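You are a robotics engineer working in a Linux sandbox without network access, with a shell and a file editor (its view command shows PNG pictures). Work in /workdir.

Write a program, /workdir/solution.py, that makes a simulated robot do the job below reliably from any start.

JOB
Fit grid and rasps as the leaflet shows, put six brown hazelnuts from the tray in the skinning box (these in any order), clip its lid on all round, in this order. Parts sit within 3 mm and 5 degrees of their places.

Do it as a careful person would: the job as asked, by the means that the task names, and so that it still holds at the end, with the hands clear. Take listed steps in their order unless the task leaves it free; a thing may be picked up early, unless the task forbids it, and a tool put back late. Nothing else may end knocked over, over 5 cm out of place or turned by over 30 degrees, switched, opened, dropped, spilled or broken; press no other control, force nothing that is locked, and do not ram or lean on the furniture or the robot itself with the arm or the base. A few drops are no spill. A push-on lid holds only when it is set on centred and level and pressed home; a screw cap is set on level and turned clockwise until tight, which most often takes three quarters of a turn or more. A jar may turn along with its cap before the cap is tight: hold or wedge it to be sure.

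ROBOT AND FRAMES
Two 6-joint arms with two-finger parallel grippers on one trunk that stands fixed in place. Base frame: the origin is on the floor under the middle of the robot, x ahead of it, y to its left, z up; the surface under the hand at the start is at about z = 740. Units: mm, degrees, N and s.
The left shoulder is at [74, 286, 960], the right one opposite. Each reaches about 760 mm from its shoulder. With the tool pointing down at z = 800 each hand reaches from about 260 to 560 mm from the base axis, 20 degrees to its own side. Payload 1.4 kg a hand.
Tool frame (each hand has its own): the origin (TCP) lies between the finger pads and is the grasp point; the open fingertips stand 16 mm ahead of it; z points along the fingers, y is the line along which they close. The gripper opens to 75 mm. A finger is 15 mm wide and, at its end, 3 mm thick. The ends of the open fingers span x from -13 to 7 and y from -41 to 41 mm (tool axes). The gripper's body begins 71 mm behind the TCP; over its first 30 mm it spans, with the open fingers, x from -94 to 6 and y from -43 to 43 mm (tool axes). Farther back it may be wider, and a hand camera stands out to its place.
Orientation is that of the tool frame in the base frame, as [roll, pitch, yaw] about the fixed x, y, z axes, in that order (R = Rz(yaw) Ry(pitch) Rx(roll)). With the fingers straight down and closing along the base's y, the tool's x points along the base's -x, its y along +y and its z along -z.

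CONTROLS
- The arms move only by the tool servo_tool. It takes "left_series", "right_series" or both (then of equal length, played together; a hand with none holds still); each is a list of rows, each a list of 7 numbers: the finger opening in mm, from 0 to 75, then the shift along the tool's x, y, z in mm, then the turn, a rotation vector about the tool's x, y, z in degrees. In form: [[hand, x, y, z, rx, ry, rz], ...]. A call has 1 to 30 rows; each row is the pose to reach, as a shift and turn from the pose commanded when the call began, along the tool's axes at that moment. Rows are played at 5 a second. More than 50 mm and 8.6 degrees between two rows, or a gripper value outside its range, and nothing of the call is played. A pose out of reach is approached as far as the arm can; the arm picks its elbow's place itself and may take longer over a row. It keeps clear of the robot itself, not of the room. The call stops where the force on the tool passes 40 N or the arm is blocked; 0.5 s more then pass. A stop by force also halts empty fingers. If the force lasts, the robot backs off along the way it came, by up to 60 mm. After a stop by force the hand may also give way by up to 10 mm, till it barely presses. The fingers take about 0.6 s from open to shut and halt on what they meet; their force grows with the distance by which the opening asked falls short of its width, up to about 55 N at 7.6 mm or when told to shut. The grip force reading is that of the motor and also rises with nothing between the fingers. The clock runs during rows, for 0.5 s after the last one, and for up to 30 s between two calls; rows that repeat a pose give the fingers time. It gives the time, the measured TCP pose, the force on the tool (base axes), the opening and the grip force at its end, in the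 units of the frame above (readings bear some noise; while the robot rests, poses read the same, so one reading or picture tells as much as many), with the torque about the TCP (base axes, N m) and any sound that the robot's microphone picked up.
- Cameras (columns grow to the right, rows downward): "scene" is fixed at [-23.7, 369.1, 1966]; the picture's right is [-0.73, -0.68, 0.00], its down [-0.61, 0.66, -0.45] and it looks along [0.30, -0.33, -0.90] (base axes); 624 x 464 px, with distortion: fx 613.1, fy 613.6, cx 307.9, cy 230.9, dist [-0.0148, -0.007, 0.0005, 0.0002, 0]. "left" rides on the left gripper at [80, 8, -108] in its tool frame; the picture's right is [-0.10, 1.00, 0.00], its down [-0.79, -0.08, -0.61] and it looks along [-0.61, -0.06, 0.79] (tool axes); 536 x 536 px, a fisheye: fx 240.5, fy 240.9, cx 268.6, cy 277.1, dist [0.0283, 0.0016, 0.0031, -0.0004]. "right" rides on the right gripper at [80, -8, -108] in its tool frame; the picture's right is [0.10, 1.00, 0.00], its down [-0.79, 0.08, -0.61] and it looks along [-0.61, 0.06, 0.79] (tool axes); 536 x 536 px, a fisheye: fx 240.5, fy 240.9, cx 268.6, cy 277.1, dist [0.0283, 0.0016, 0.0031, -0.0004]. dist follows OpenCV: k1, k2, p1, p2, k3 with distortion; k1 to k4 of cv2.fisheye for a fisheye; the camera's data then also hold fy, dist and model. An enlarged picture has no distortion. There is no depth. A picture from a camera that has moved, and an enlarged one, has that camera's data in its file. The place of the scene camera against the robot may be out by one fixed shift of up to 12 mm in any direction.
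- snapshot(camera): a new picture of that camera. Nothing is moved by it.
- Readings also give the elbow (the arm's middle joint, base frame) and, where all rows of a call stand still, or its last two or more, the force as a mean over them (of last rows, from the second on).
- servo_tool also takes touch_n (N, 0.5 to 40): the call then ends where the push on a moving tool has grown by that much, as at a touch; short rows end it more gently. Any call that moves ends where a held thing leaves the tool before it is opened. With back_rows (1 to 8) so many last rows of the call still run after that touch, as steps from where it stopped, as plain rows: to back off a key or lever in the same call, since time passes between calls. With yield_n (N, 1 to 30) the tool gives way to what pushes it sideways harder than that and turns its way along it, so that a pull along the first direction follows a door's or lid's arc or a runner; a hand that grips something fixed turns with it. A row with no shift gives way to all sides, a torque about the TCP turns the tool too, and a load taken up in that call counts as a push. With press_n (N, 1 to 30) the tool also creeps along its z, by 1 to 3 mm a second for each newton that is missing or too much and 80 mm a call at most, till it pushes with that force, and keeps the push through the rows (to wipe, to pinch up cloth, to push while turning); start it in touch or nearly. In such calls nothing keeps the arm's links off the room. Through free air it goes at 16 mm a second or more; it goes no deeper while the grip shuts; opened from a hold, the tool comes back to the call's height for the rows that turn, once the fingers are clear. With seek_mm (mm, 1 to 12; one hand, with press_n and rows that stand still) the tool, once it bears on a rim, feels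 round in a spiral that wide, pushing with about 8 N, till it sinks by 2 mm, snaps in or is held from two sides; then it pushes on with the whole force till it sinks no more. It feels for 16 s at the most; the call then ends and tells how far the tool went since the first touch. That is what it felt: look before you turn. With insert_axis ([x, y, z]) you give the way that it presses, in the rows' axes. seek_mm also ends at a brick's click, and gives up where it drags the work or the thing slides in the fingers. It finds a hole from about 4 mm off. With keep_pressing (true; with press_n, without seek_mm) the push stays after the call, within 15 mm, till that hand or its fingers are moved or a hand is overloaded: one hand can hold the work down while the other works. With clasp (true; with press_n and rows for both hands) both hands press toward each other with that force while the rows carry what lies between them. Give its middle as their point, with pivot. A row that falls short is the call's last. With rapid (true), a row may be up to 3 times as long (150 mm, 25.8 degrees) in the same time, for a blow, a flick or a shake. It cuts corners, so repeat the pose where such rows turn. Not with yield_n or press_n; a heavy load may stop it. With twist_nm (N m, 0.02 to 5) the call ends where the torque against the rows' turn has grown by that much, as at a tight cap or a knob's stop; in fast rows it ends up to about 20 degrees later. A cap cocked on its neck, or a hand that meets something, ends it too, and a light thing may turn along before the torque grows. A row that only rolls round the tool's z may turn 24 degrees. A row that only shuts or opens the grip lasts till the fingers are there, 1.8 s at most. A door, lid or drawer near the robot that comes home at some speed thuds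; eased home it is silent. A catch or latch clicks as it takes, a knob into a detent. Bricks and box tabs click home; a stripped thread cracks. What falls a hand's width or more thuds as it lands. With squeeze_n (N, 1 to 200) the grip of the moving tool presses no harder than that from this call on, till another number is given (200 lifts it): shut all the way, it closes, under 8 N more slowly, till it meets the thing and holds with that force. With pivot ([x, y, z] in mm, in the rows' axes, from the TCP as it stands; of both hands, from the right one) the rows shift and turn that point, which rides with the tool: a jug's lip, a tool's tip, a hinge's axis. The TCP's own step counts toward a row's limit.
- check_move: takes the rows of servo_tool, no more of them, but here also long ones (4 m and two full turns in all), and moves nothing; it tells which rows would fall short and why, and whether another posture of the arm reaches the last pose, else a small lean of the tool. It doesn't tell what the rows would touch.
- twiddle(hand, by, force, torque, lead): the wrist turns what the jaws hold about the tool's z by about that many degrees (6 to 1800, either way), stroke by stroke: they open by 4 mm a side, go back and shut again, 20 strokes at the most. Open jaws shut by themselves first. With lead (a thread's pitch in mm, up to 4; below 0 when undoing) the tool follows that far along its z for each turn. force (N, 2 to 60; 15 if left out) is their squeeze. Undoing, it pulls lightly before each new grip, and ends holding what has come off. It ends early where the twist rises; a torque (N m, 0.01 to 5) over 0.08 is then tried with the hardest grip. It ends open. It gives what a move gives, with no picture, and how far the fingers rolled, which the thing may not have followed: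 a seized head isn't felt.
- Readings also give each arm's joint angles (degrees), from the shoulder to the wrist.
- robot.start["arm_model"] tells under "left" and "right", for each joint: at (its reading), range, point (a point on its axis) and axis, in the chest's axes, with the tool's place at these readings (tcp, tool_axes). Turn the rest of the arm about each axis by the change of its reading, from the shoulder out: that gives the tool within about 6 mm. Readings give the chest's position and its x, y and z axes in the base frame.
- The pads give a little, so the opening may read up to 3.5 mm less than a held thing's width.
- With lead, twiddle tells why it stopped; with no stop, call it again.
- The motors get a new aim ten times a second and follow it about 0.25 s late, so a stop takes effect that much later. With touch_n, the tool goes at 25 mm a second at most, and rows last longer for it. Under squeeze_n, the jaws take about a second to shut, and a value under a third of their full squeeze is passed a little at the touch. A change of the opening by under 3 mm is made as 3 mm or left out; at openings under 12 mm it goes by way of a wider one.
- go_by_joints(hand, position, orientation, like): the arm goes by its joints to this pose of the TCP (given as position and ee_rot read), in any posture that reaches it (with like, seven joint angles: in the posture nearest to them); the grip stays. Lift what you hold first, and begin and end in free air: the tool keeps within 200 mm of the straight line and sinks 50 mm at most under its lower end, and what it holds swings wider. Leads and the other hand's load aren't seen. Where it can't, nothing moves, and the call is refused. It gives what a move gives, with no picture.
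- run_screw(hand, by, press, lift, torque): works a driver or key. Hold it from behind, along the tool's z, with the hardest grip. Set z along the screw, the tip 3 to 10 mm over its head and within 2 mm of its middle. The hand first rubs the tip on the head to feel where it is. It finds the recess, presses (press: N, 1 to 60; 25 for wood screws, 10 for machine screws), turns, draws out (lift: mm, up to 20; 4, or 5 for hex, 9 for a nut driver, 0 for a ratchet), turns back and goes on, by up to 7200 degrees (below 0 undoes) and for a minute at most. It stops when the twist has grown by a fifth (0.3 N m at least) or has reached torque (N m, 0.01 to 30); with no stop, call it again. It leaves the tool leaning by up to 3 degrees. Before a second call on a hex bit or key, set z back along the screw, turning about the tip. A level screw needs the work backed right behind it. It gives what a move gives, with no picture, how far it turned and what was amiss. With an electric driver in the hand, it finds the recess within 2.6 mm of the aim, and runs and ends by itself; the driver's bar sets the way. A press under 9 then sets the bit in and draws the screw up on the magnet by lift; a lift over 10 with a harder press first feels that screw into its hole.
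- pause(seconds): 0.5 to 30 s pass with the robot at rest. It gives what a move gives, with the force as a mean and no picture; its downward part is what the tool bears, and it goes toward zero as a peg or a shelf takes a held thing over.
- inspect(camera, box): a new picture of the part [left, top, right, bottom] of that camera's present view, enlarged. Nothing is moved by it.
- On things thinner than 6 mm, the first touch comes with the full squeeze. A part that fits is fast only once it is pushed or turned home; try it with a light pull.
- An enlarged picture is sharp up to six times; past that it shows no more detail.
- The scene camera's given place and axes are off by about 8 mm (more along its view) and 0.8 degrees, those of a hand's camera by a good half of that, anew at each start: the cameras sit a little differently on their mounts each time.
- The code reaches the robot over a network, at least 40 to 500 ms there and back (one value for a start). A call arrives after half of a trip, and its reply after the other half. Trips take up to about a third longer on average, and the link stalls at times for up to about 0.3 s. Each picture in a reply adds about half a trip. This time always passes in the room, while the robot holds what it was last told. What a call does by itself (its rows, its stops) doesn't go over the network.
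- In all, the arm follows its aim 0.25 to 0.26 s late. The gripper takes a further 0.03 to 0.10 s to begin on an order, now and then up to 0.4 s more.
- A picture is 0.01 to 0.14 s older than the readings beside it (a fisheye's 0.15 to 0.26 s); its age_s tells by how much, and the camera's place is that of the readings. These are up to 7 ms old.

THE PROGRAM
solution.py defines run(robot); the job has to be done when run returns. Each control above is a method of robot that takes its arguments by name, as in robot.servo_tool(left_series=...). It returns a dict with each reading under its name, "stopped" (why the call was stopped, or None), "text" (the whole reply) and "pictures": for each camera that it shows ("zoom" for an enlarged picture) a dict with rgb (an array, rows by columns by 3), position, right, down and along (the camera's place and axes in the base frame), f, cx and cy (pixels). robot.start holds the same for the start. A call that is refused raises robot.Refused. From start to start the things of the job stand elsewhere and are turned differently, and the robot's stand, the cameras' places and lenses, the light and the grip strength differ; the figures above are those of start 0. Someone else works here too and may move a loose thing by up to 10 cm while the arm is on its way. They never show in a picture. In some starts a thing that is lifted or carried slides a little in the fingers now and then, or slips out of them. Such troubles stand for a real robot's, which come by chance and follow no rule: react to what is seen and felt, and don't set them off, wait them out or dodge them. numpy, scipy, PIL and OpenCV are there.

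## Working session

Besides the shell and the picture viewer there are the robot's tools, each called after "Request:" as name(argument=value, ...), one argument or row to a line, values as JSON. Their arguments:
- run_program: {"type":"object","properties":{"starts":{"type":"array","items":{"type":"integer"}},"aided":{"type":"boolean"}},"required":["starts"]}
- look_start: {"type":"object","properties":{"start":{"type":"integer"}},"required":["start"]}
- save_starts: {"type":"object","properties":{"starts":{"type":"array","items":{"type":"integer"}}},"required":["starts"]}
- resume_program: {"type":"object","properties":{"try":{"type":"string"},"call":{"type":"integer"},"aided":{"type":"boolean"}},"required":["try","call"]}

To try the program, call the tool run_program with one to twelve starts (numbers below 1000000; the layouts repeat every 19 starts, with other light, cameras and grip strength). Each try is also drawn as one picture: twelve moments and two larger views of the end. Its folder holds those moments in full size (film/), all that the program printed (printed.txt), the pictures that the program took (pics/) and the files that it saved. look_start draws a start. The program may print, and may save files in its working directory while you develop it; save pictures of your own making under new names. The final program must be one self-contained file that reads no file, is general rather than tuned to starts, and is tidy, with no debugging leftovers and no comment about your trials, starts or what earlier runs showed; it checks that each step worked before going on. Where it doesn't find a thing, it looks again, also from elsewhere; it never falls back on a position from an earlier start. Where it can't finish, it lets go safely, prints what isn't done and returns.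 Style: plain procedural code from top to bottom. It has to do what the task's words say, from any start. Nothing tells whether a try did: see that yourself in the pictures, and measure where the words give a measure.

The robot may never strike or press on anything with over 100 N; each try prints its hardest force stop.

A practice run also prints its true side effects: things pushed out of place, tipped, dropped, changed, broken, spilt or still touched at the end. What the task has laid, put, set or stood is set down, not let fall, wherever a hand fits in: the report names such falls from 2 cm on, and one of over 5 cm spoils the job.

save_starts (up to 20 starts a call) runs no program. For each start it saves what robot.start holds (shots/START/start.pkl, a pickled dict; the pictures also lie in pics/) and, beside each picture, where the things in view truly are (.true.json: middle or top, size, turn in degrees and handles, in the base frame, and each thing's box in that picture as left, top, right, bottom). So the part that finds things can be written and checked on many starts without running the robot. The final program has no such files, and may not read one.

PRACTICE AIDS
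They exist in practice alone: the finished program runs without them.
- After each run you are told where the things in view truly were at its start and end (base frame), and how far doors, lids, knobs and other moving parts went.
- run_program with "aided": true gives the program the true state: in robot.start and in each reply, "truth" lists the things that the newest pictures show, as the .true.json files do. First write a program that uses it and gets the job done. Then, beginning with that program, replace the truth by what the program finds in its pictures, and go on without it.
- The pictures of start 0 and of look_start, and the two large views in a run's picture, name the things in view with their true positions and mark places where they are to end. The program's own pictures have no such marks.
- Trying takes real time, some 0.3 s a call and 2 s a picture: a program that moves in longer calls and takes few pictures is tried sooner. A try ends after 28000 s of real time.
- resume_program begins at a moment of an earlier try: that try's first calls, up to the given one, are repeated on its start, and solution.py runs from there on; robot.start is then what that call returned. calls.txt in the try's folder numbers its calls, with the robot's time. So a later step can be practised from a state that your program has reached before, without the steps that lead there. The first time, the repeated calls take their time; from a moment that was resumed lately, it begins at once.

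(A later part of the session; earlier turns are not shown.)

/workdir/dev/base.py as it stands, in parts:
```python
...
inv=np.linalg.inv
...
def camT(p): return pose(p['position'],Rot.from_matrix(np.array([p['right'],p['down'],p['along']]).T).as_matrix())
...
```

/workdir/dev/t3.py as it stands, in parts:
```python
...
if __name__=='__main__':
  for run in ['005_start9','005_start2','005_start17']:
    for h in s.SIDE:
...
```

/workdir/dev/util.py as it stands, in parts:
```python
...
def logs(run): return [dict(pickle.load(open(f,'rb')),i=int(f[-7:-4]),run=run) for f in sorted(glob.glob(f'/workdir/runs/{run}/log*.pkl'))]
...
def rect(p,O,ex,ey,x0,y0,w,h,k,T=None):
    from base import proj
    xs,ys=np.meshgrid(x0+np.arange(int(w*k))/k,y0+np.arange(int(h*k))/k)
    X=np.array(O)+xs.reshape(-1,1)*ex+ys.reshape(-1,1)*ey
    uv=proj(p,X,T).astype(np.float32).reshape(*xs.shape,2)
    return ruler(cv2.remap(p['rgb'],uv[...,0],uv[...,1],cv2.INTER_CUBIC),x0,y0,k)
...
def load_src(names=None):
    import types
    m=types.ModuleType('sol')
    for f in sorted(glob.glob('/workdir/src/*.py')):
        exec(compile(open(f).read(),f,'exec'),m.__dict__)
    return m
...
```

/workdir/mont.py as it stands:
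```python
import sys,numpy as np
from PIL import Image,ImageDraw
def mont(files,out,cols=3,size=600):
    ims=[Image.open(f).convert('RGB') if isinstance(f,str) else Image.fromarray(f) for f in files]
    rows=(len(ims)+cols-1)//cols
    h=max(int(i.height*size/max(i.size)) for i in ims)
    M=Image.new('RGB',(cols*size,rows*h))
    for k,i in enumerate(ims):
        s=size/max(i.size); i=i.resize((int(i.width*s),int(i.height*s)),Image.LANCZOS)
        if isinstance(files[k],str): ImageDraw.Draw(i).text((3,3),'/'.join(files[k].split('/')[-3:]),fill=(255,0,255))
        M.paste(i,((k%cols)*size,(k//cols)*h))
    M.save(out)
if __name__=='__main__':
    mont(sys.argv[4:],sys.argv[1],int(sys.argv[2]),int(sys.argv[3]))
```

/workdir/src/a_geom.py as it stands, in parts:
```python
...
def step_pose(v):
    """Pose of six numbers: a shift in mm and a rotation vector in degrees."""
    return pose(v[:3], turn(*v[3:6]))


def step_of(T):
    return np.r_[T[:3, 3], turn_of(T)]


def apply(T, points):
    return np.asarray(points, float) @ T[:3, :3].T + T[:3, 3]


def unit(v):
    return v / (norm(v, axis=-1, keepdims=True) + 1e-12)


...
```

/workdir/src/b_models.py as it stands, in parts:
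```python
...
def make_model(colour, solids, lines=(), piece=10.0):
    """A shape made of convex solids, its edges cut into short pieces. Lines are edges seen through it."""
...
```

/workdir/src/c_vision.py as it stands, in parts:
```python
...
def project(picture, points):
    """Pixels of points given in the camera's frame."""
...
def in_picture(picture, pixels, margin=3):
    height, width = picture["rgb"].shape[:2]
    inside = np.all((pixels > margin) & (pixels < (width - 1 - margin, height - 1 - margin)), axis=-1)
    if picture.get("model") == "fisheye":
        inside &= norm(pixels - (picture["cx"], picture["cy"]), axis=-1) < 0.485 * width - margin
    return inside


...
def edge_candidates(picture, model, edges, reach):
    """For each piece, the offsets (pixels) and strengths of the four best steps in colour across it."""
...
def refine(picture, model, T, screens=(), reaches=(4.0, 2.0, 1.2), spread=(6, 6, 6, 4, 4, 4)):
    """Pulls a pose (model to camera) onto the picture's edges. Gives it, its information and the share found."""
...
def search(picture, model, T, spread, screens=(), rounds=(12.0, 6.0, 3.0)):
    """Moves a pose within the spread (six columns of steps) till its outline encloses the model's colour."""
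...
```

```bash
cd /workdir/dev; python3 -c "
from util import *
from base import *
L=[l for l in logs('005_start17') if l['tag']=='fingers' and l['cam']=='right']
print([l['rightgap'] for l in L])
l=L[4];G=l['rightT'];R=G[:3,:3]
a=rect(l['pic'],G[:3,3]+6.5*R[:,0],R[:,1],R[:,2],-50,-75,100,100,8)
L=logs('003_start12')
l=L[4];G=l['rightT'];R=G[:3,:3]
b=rect(l['pic'],G[:3,3]+37.5*R[:,1],R[:,0],R[:,2],-110,-75,135,100,8)
l=L[6];G=l['rightT'];R=G[:3,:3]
c=rect(l['pic'],G[:3,3]-37.5*R[:,1],R[:,0],R[:,2],-110,-90,135,120,5)
d=rect(l['pic'],G[:3,3],R[:,0],R[:,2],-121,-175,241,120,5)
cv2.imwrite('../v/a.png',np.vstack([np.hstack([a,b]),np.hstack([c,d])])[:,:,::-1])
"
```

```text
[75.0, 40.1, 8.0, 74.7, 39.5, 7.2]
```

View /workdir/v/a.png

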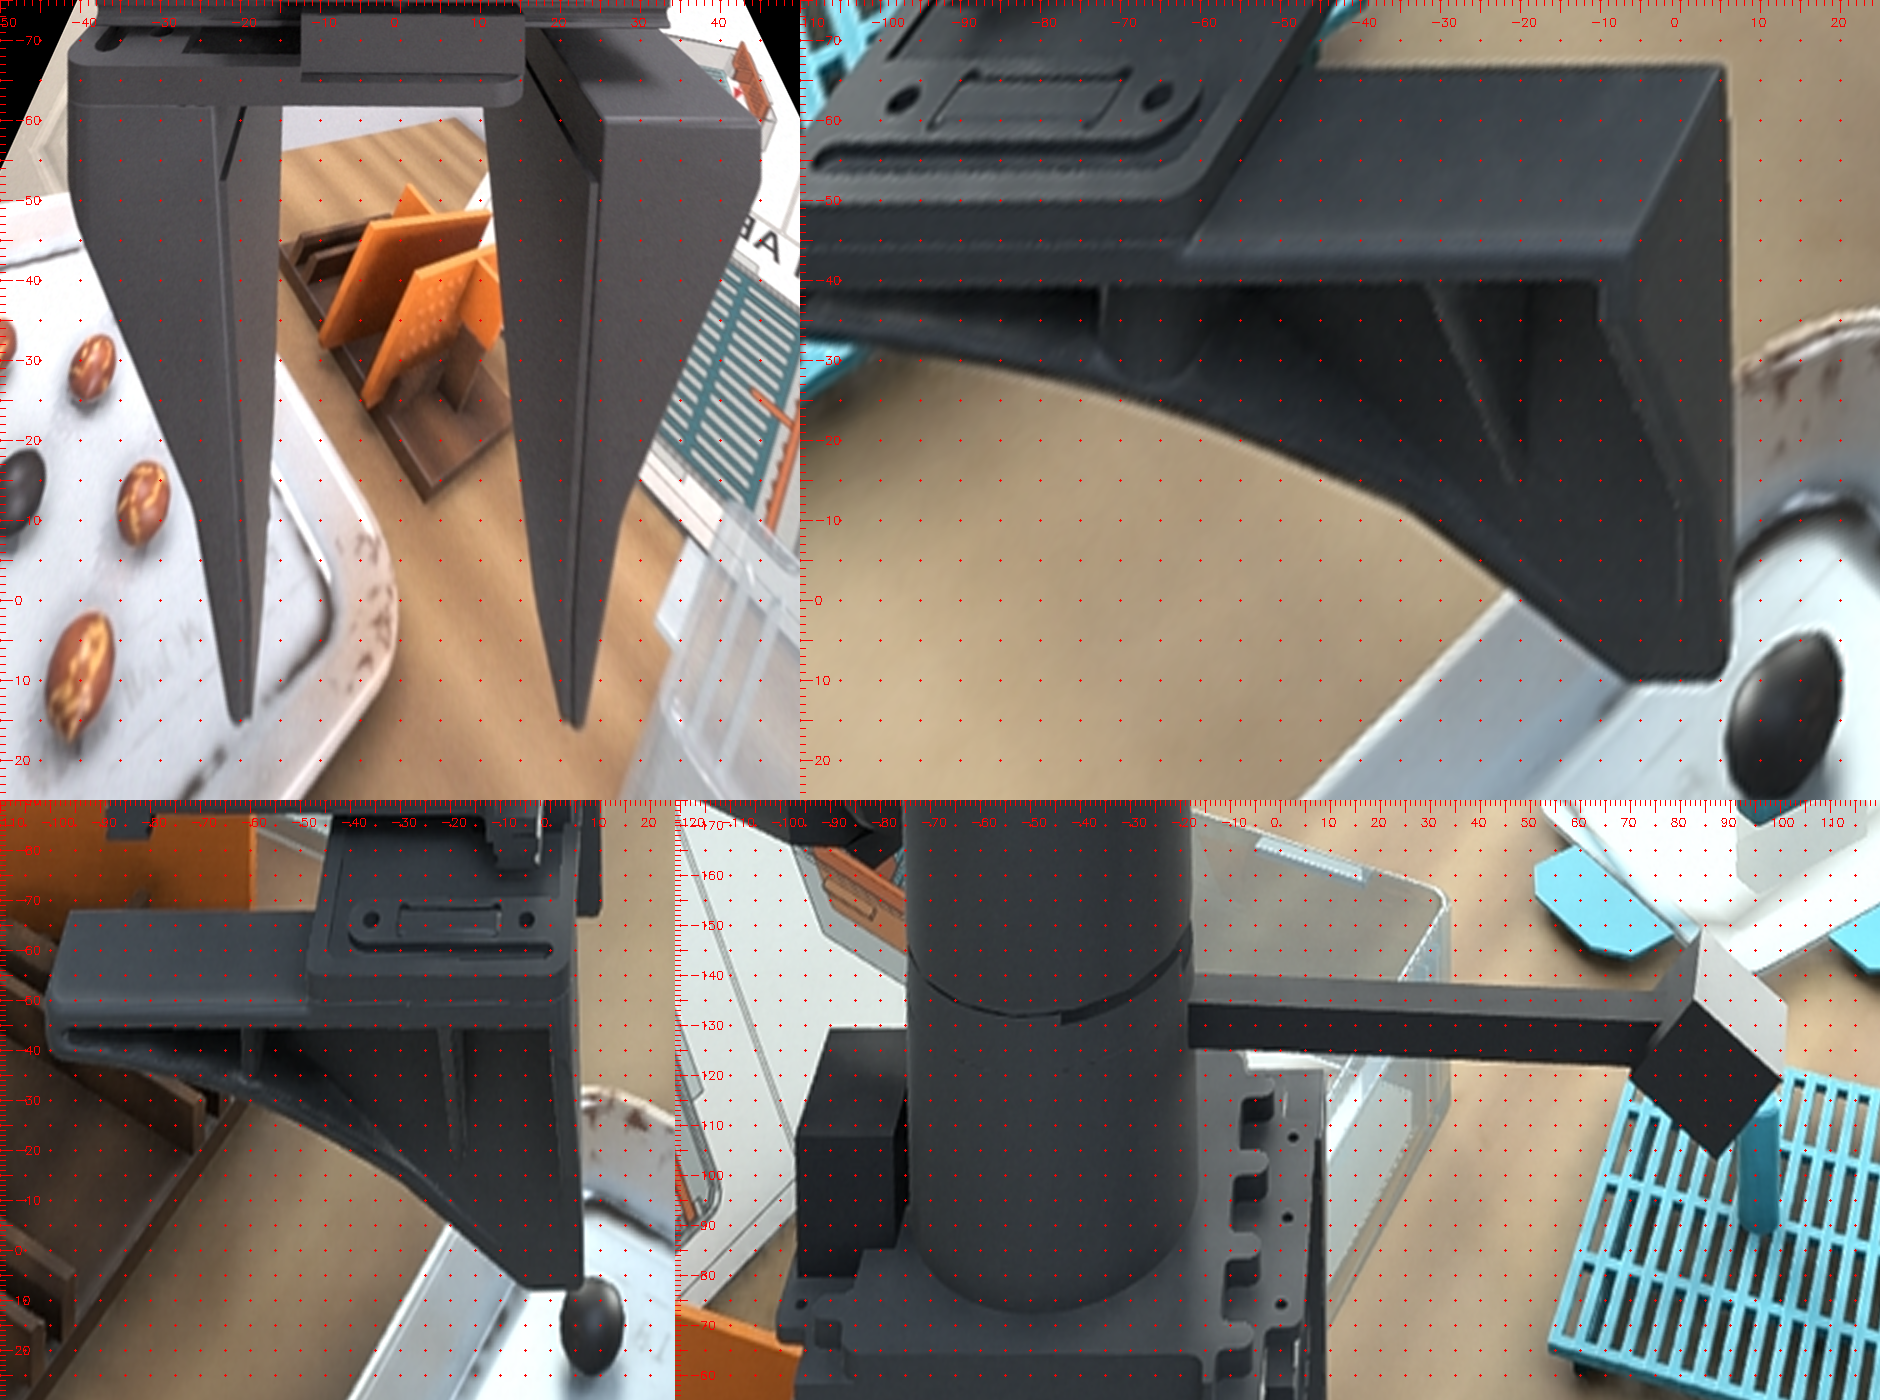

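```bash
cd /workdir/dev; cat > fing.py <<'E'
from util import *
import base
from scipy.optimize import least_squares
s=load_src();np.set_printoptions(precision=2,suppress=True,linewidth=190)
# polyline points (x,y,z) of the +y finger: outer front edge and inner far edge
P0=np.array([[6.5,2.4,13],[6.5,6.8,-9],[6.0,21,-51],[-6,0,16],[-31,0.7,-8],[-50,3,-24]],float)
SEG=[(0,1,1),(1,2,1),(3,4,-1),(4,5,-1)]
def model(P,gap):
    rows=[]
    for k in (1,-1):
        for i,j,o in SEG:
            a,b=[(P[m]+[0,gap/2,0])*[1,k,1] for m in (i,j)];n=8
            rows+=[(a+(b-a)*(t+.5)/n,(b-a)/(2*n),np.array([0,k*o,0.])) for t in range(n)]
    return np.array(rows).transpose(1,0,2)
G=[]
for run in ['005_start9','005_start2','005_start17']:
    L=[l for l in logs(run) if l['tag']=='fingers']
    for h in s.SIDE:
        V=[l for l in L if l['cam']==h]
        for l in V: l['pic']['float']=l['pic']['rgb'].astype(np.float32)
        G.append(dict(V=V,h=h,M=s.inv(V[0][h+'T'])@base.camT(V[0]['pic']),x=np.zeros(6),run=run))
def hull(gap):
    o=[]
    for k in (1,-1):
        lo=[(5,0,16),(5,2,16),(-6,0,16),(-6,2,16),(6.5,0,13),(6.5,2.4,13),(6.5,.7,-9),(6.5,6.8,-9),(-31,.7,-8),(-31,5,-9)]
        up=lo[6:]+[(6,21,-51),(6,2.5,-51),(-50,3,-24),(-50,21,-51),(-50,3,-51)]
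        o+=[(np.array(c)+[0,gap/2,0])*[1,k,1] for c in (lo,up)]
    return s.make_model('dark',o,piece=5.)
for g in G:
    l=g['V'][1];m=hull(l[g['h']+'gap'])
    T,sc=s.search(l['pic'],m,s.inv(g['M']),np.diag([3,3,3,.4,.4,.4]),rounds=(5,2.5))
    f=s.refine(l['pic'],m,T,spread=(3,3,3,.4,.4,.4));g['x']=s.step_of(s.inv(g['M'])@s.inv(f['T']));print(g['x'],sc,f['share'])
P=P0.copy()
for reach in (12,8,5,4):
    obs=[]
    for gi,g in enumerate(G):
        T=s.inv(g['M']@s.step_pose(g['x']))
        for l in g['V']:
            p=l['pic'];mid,half,out=model(P,l[g['h']+'gap']);pr=lambda X:s.project(p,s.apply(T,X))
            u=pr(mid);al=(pr(mid+half)-pr(mid-half))/2;ac=s.unit(al[:,::-1]*(1,-1));ac*=np.sign(((pr(mid+out)-u)*ac).sum(1))[:,None]
            pl,w=s.edge_candidates(p,dict(colour='dark',clear=False),dict(pixel=u,along=al,across=ac,outline=np.ones(len(u),bool)),reach)
            ok=(w[:,0]>.5)&s.in_picture(p,u,15)
            obs.append((gi,l,ok,u+ac*pl[:,:1],ac))
    def res(x):
        Q=x[:18].reshape(6,3);r=[]
        for gi,l,ok,u,ac in obs:
            g=G[gi];T=s.inv(g['M']@s.step_pose(x[18+6*gi:24+6*gi]))
            r.append((((s.project(l['pic'],s.apply(T,model(Q,l[g['h']+'gap'])[0]))-u)*ac).sum(1)*ok))
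        sg=np.array([[.05,5,.01],[1,5,2],[.5,5,.01],[3,5,.01],[5,5,5],[5,5,.01]])
        return np.r_[np.concatenate(r),((Q-P0)/sg).ravel(),(x[18:].reshape(-1,6)/[3,3,3,.3,.3,.3]).ravel()]
    r=least_squares(res,np.r_[P.ravel(),np.concatenate([g['x'] for g in G])],loss='soft_l1',max_nfev=15)
    P=r.x[:18].reshape(6,3)
    for gi,g in enumerate(G): g['x']=r.x[18+6*gi:24+6*gi]
R=r.fun[:64*len(obs)].reshape(-1,64)
print(P,R.std(),R.mean(0),R.std(1))
for g in G: print(g['run'],g['h'],g['x'])
ims=[]
for g in G:
    l=g['V'][2];T=s.inv(g['M']@s.step_pose(g['x']))
    ims.append(rect(l['pic'],[6.5,0,0],np.array([0,1,0]),np.array([0,0,1]),-12,0,24,20,13,T=s.inv(T)))
cv2.imwrite('../v/a.png',np.hstack(ims)[:,:,::-1])
E
python3 fing.py
```

```text
[ 0.11 -2.64  9.57  0.34  0.03 -0.  ] 0.43106212668381716 0.7171717171717171
[-1.66 -3.51  0.87  0.61 -0.08  0.69] 0.3955902273463689 0.6326530612244898
[ 2.71  6.97  7.35  1.36  0.27 -0.41] 0.41930330407708394 0.6020408163265306
[ 2.01  5.22  1.05  1.15 -0.27  0.22] 0.4315835955396125 0.6060606060606061
[ 0.46 -6.54 -1.1   0.73  0.18 -0.26] 0.43391286846022625 0.6122448979591837
[ 0.65  2.34 -2.5   1.05 -0.31  0.49] 0.39934820054899745 0.5757575757575758
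[[  6.49   3.52  13.  ]
 [  6.44   7.62  -9.9 ]
 [  6.65  24.46 -51.  ]
 [ -3.91  -0.22  16.  ]
 [-17.57   0.08   2.73]
 [-41.82   1.74 -24.  ]] 0.3768217833074377 [-0.02  0.09  0.06  0.04  0.13  0.06  0.02  0.01  0.01 -0.03  0.03 -0.05 -0.08 -0.12 -0.13  0.31  0.05  0.03 -0.09 -0.1  -0.06 -0.12 -0.05  0.07  0.04  0.06  0.13  0.09 -0.01 -0.   -0.
 -0.04 -0.02 -0.01 -0.02  0.01  0.02 -0.17  0.01 -0.05  0.09 -0.05  0.04 -0.03 -0.11 -0.11 -0.11  0.3   0.07  0.02 -0.02 -0.03 -0.09 -0.03 -0.05  0.03  0.01 -0.05 -0.08 -0.05  0.   -0.03
  0.02  0.02] [0.22 0.46 1.15 0.2  0.4  0.27 0.11 0.31 0.44 0.21 0.34 0.28 0.14 0.24 0.28 0.5  0.5  0.32 0.1  0.18 0.19 0.12 0.59 0.49 0.19 0.22 0.35 0.22 0.2  0.22 0.33 0.33 0.53 0.12 0.24 0.39]
005_start9 left [ 0.02 -4.03  6.27 -0.04  0.08  0.27]
005_start9 right [-1.65 -4.9  -2.89  0.25 -0.11  0.34]
005_start2 left [ 2.42  3.42  3.13 -0.26  0.43 -0.24]
005_start2 right [ 1.51  1.02  0.53  0.12 -0.04  0.13]
005_start17 left [ 1.07 -7.37 -5.24  0.58 -0.04  0.14]
005_start17 right [ 0.28 -1.62 -2.42 -0.   -0.11  0.46]
```

View /workdir/v/a.png

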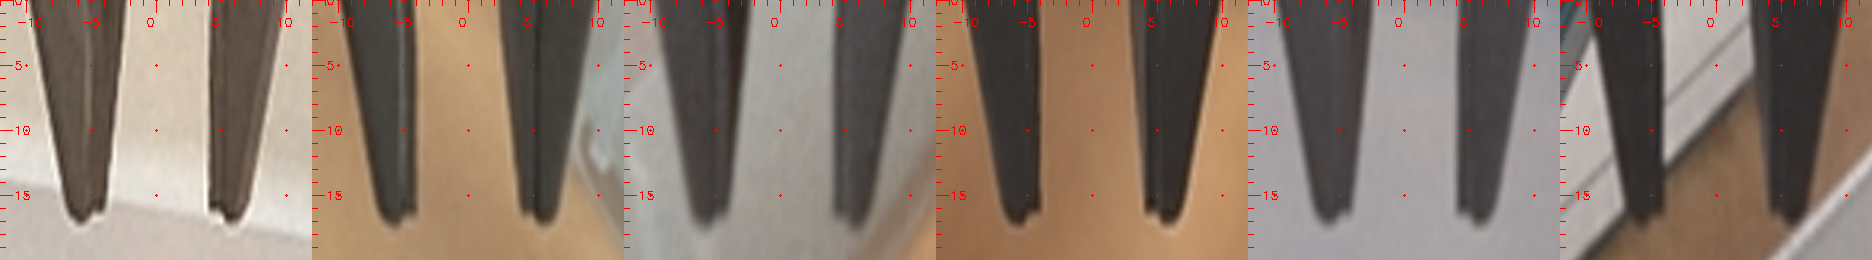

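```bash
cd /workdir; ls; ls dev src runs; cat dev/base.py; cat src/a_geom.py
```

```text
dev
mont.py
pics
runs
shots
show.py
solution.py
src
start0
v
dev:
base.py
cal_004_start3.pkl
cal_004_start5.pkl
cal_004_start9.pkl
cal_005_start17.pkl
cal_005_start2.pkl
cal_005_start9.pkl
e1.py
e2.py
e3.py
fing.py
fits.pkl
k.py
s1.txt
s2.txt
shape.py
t1.py
t1.txt
t2.py
t3.py
tomo.py
util.py

runs:
002_start12
003_start12
004_start3
004_start5
004_start9
005_start17
005_start2
005_start9

src:
a_geom.py
b_models.py
c_vision.py
import pickle
import numpy as np
import cv2
from scipy.spatial.transform import Rotation as Rot
np.set_printoptions(precision=2,suppress=True,linewidth=170)
SIDE={'left':1.0,'right':-1.0}
DOWN=np.diag([-1.0,1.0,-1.0])
def rx(a): return Rot.from_euler('x',a,degrees=True).as_matrix()
def ry(a): return Rot.from_euler('y',a,degrees=True).as_matrix()
def rz(a): return Rot.from_euler('z',a,degrees=True).as_matrix()
def pose(p=(0,0,0),R=np.eye(3)):
    T=np.eye(4);T[:3,:3]=R;T[:3,3]=p;return T
inv=np.linalg.inv
def rotvec(R): return Rot.from_matrix(R).as_rotvec(degrees=True)
def turn(v): return Rot.from_rotvec(v,degrees=True).as_matrix()
def fk(h,q):
    R=rz(q[0])
    a2=q[1];a4=a2+q[2]-90;a5=a4+q[3]-90
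    p=np.array([20,0,0])+ry(a2)@[0,0,264]+ry(a4)@[245,0,60]+ry(a5)@[0,0,-74]
    Rt=R@ry(a5)@rx(q[4])@rz(q[5])@DOWN
    return pose(np.array([60,300*SIDE[h],960])+R@p+Rt@[44,0,166.3],Rt)
def ik(h,T):
    w=T[:3,3]-T[:3,:3]@[44,0,166.3]-[60,300*SIDE[h],960]
    q1=np.degrees(np.arctan2(w[1],w[0]))
    a5,q6,q7=Rot.from_matrix(rz(-q1)@T[:3,:3]@DOWN).as_euler('YXZ',degrees=True)
    p=rz(-q1)@w-[20,0,0]-ry(a5)@[0,0,-74]
    d=np.hypot(p[0],p[2]);L=np.hypot(245,60)
    if d>264+L: return None
    q2=np.degrees(np.arctan2(p[0],p[2])-np.arccos((264**2+d*d-L*L)/(2*264*d)))
    q4=180-np.degrees(np.arccos((264**2+L*L-d*d)/(2*264*L)))+np.degrees(np.arctan2(60,245))
    return np.array([q1,q2,q4,a5+180-q2-q4,q6,q7])
S={}
LOG=[]
def note(r):
    for h in SIDE:
        if h+'_position' in r:
            S[h,'T']=pose(r[h+'_position'],Rot.from_euler('xyz',r[h+'_ee_rot'],degrees=True).as_matrix())
            j=r[h+'_joint angles'];s=SIDE[h]
            S[h,'q']=np.array([-s*j[0],j[1],j[3],j[4],s*(j[5]-90),s*j[6]])
            S[h,'F']=np.array(r[h+'_ft_force']);S[h,'gap']=r[h+'_finger_gap']
    if 'truth' in r: S['truth']=r['truth']
    return r
def begin(robot):
    S['robot']=robot;note(robot.start)
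    for h in SIDE: S[h,'cmd']=S[h,'T'].copy();S[h,'open']=min(75,S[h,'gap'])
def play(h,poses,gap=None,**kw):
    if gap is not None: S[h,'open']=gap
    C=S[h,'cmd'];rows=[]
    for T in poses:
        D=inv(C)@T;rows.append([float(S[h,'open']),*map(float,D[:3,3]),*map(float,rotvec(D[:3,:3]))])
    r=note(S['robot'].servo_tool(**{h+'_series':rows},**kw))
    S[h,'cmd']=poses[-1].copy() if not r['stopped'] else S[h,'T'].copy()
    if r['stopped']: print('STOP',h,r['stopped'])
    return r
def line(A,B,step=40,ang=8):
    v=rotvec(B[:3,:3]@A[:3,:3].T);d=B[:3,3]-A[:3,3]
    n=int(max(1,np.ceil(np.linalg.norm(d)/step),np.ceil(np.linalg.norm(v)/ang)))
    return [pose(A[:3,3]+d*k/n,turn(v*k/n)@A[:3,:3]) for k in range(1,n+1)]
def move(h,T,gap=None,step=40,rest=1,**kw):
    P=line(S[h,'cmd'],T,step)+[T]*rest
    for i in range(0,len(P),30):
        r=play(h,P[i:i+30],gap,**kw)
        if r['stopped']: break
    return r
def camT(p): return pose(p['position'],Rot.from_matrix(np.array([p['right'],p['down'],p['along']]).T).as_matrix())
def proj(p,X,T=None):
    T=camT(p) if T is None else T
    c=(np.atleast_2d(X)-T[:3,3])@T[:3,:3]
    if p.get('model')=='fisheye':
        r=np.hypot(c[:,0],c[:,1])+1e-9;t=np.arctan2(r,c[:,2]);k=p['dist']
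        xy=c[:,:2]*(t*(1+k[0]*t**2+k[1]*t**4+k[2]*t**6+k[3]*t**8)/r)[:,None]
    else:
        xy=c[:,:2]/c[:,2:]
        if p.get('model')=='radial':
            k=p['dist'];x,y=xy.T;r2=x*x+y*y;g=1+k[0]*r2+k[1]*r2*r2+k[4]*r2**3
            xy=np.c_[x*g+2*k[2]*x*y+k[3]*(r2+2*x*x),y*g+k[2]*(r2+2*y*y)+2*k[3]*x*y]
    return xy*[p['f'],p.get('fy',p['f'])]+[p['cx'],p['cy']]
def keep(tag,cam,p,box=None):
    LOG.append(dict(tag=tag,cam=cam,pic=p,box=box,truth=S.get('truth'),**{h+k:S[h,k] for h in SIDE for k in ('T','q','gap','cmd')}))
    pickle.dump(LOG[-1],open(f'log{len(LOG):03d}.pkl','wb'))
    return p
def snap(cam,tag=''):
    return keep(tag,cam,note(S['robot'].snapshot(camera=cam))['pictures'][cam])
def zoom(cam,box,tag=''):
    return keep(tag,cam,note(S['robot'].inspect(camera=cam,box=[int(round(b)) for b in box]))['pictures']['zoom'],box)
def zoom_at(cam,X,rad,tag=''):
    p0=S['robot'].start['pictures'][cam];T=camT(p0)
    if cam!='scene':
        st=S['robot'].start
        T=S[cam,'T']@inv(pose(st[cam+'_position'],Rot.from_euler('xyz',st[cam+'_ee_rot'],degrees=True).as_matrix()))@T
    u=proj(p0,X,T)[0];w=p0['f']*np.arctan(rad/np.linalg.norm(np.array(X)-T[:3,3]))
    H,W=p0['rgb'].shape[:2]
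    u=np.clip(u,w,[W-w,H-w])
    return zoom(cam,[u[0]-w,u[1]-w,u[0]+w,u[1]+w],tag)
def true(name): return [t for t in S['truth'] if t['name']==name]
import itertools

import cv2
import numpy as np
from scipy.spatial import ConvexHull
from scipy.spatial.transform import Rotation

TABLE = 740.0
SIDE = {"left": 1.0, "right": -1.0}
OTHER = {"left": "right", "right": "left"}
DOWN = np.diag([-1.0, 1.0, -1.0])
UP = np.array([0.0, 0.0, 1.0])
inv = np.linalg.inv
norm = np.linalg.norm


# ------------------------------------------------------------------ poses

def turn(x=0.0, y=0.0, z=0.0):
    """Rotation matrix of a rotation vector in degrees."""
    return cv2.Rodrigues(np.radians([x, y, z]))[0]


def turn_of(R):
    return Rotation.from_matrix(R[:3, :3]).as_rotvec(degrees=True)


def pose(p=(0, 0, 0), R=np.eye(3)):
    T = np.eye(4)
    T[:3, :3] = R
    T[:3, 3] = p
    return T


def shift(x=0.0, y=0.0, z=0.0):
    return pose((x, y, z))


def spin(x=0.0, y=0.0, z=0.0):
    return pose(R=turn(x, y, z))


def step_pose(v):
    """Pose of six numbers: a shift in mm and a rotation vector in degrees."""
    return pose(v[:3], turn(*v[3:6]))


def step_of(T):
    return np.r_[T[:3, 3], turn_of(T)]


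def apply(T, points):
    return np.asarray(points, float) @ T[:3, :3].T + T[:3, 3]


def unit(v):
    return v / (norm(v, axis=-1, keepdims=True) + 1e-12)


def heading(v):
    return np.degrees(np.arctan2(v[1], v[0]))


def tilt_of(T):
    return np.degrees(np.arccos(np.clip(T[2, 2], -1, 1)))


def wrap(angle, period=360.0):
    return (angle + period / 2) % period - period / 2
```

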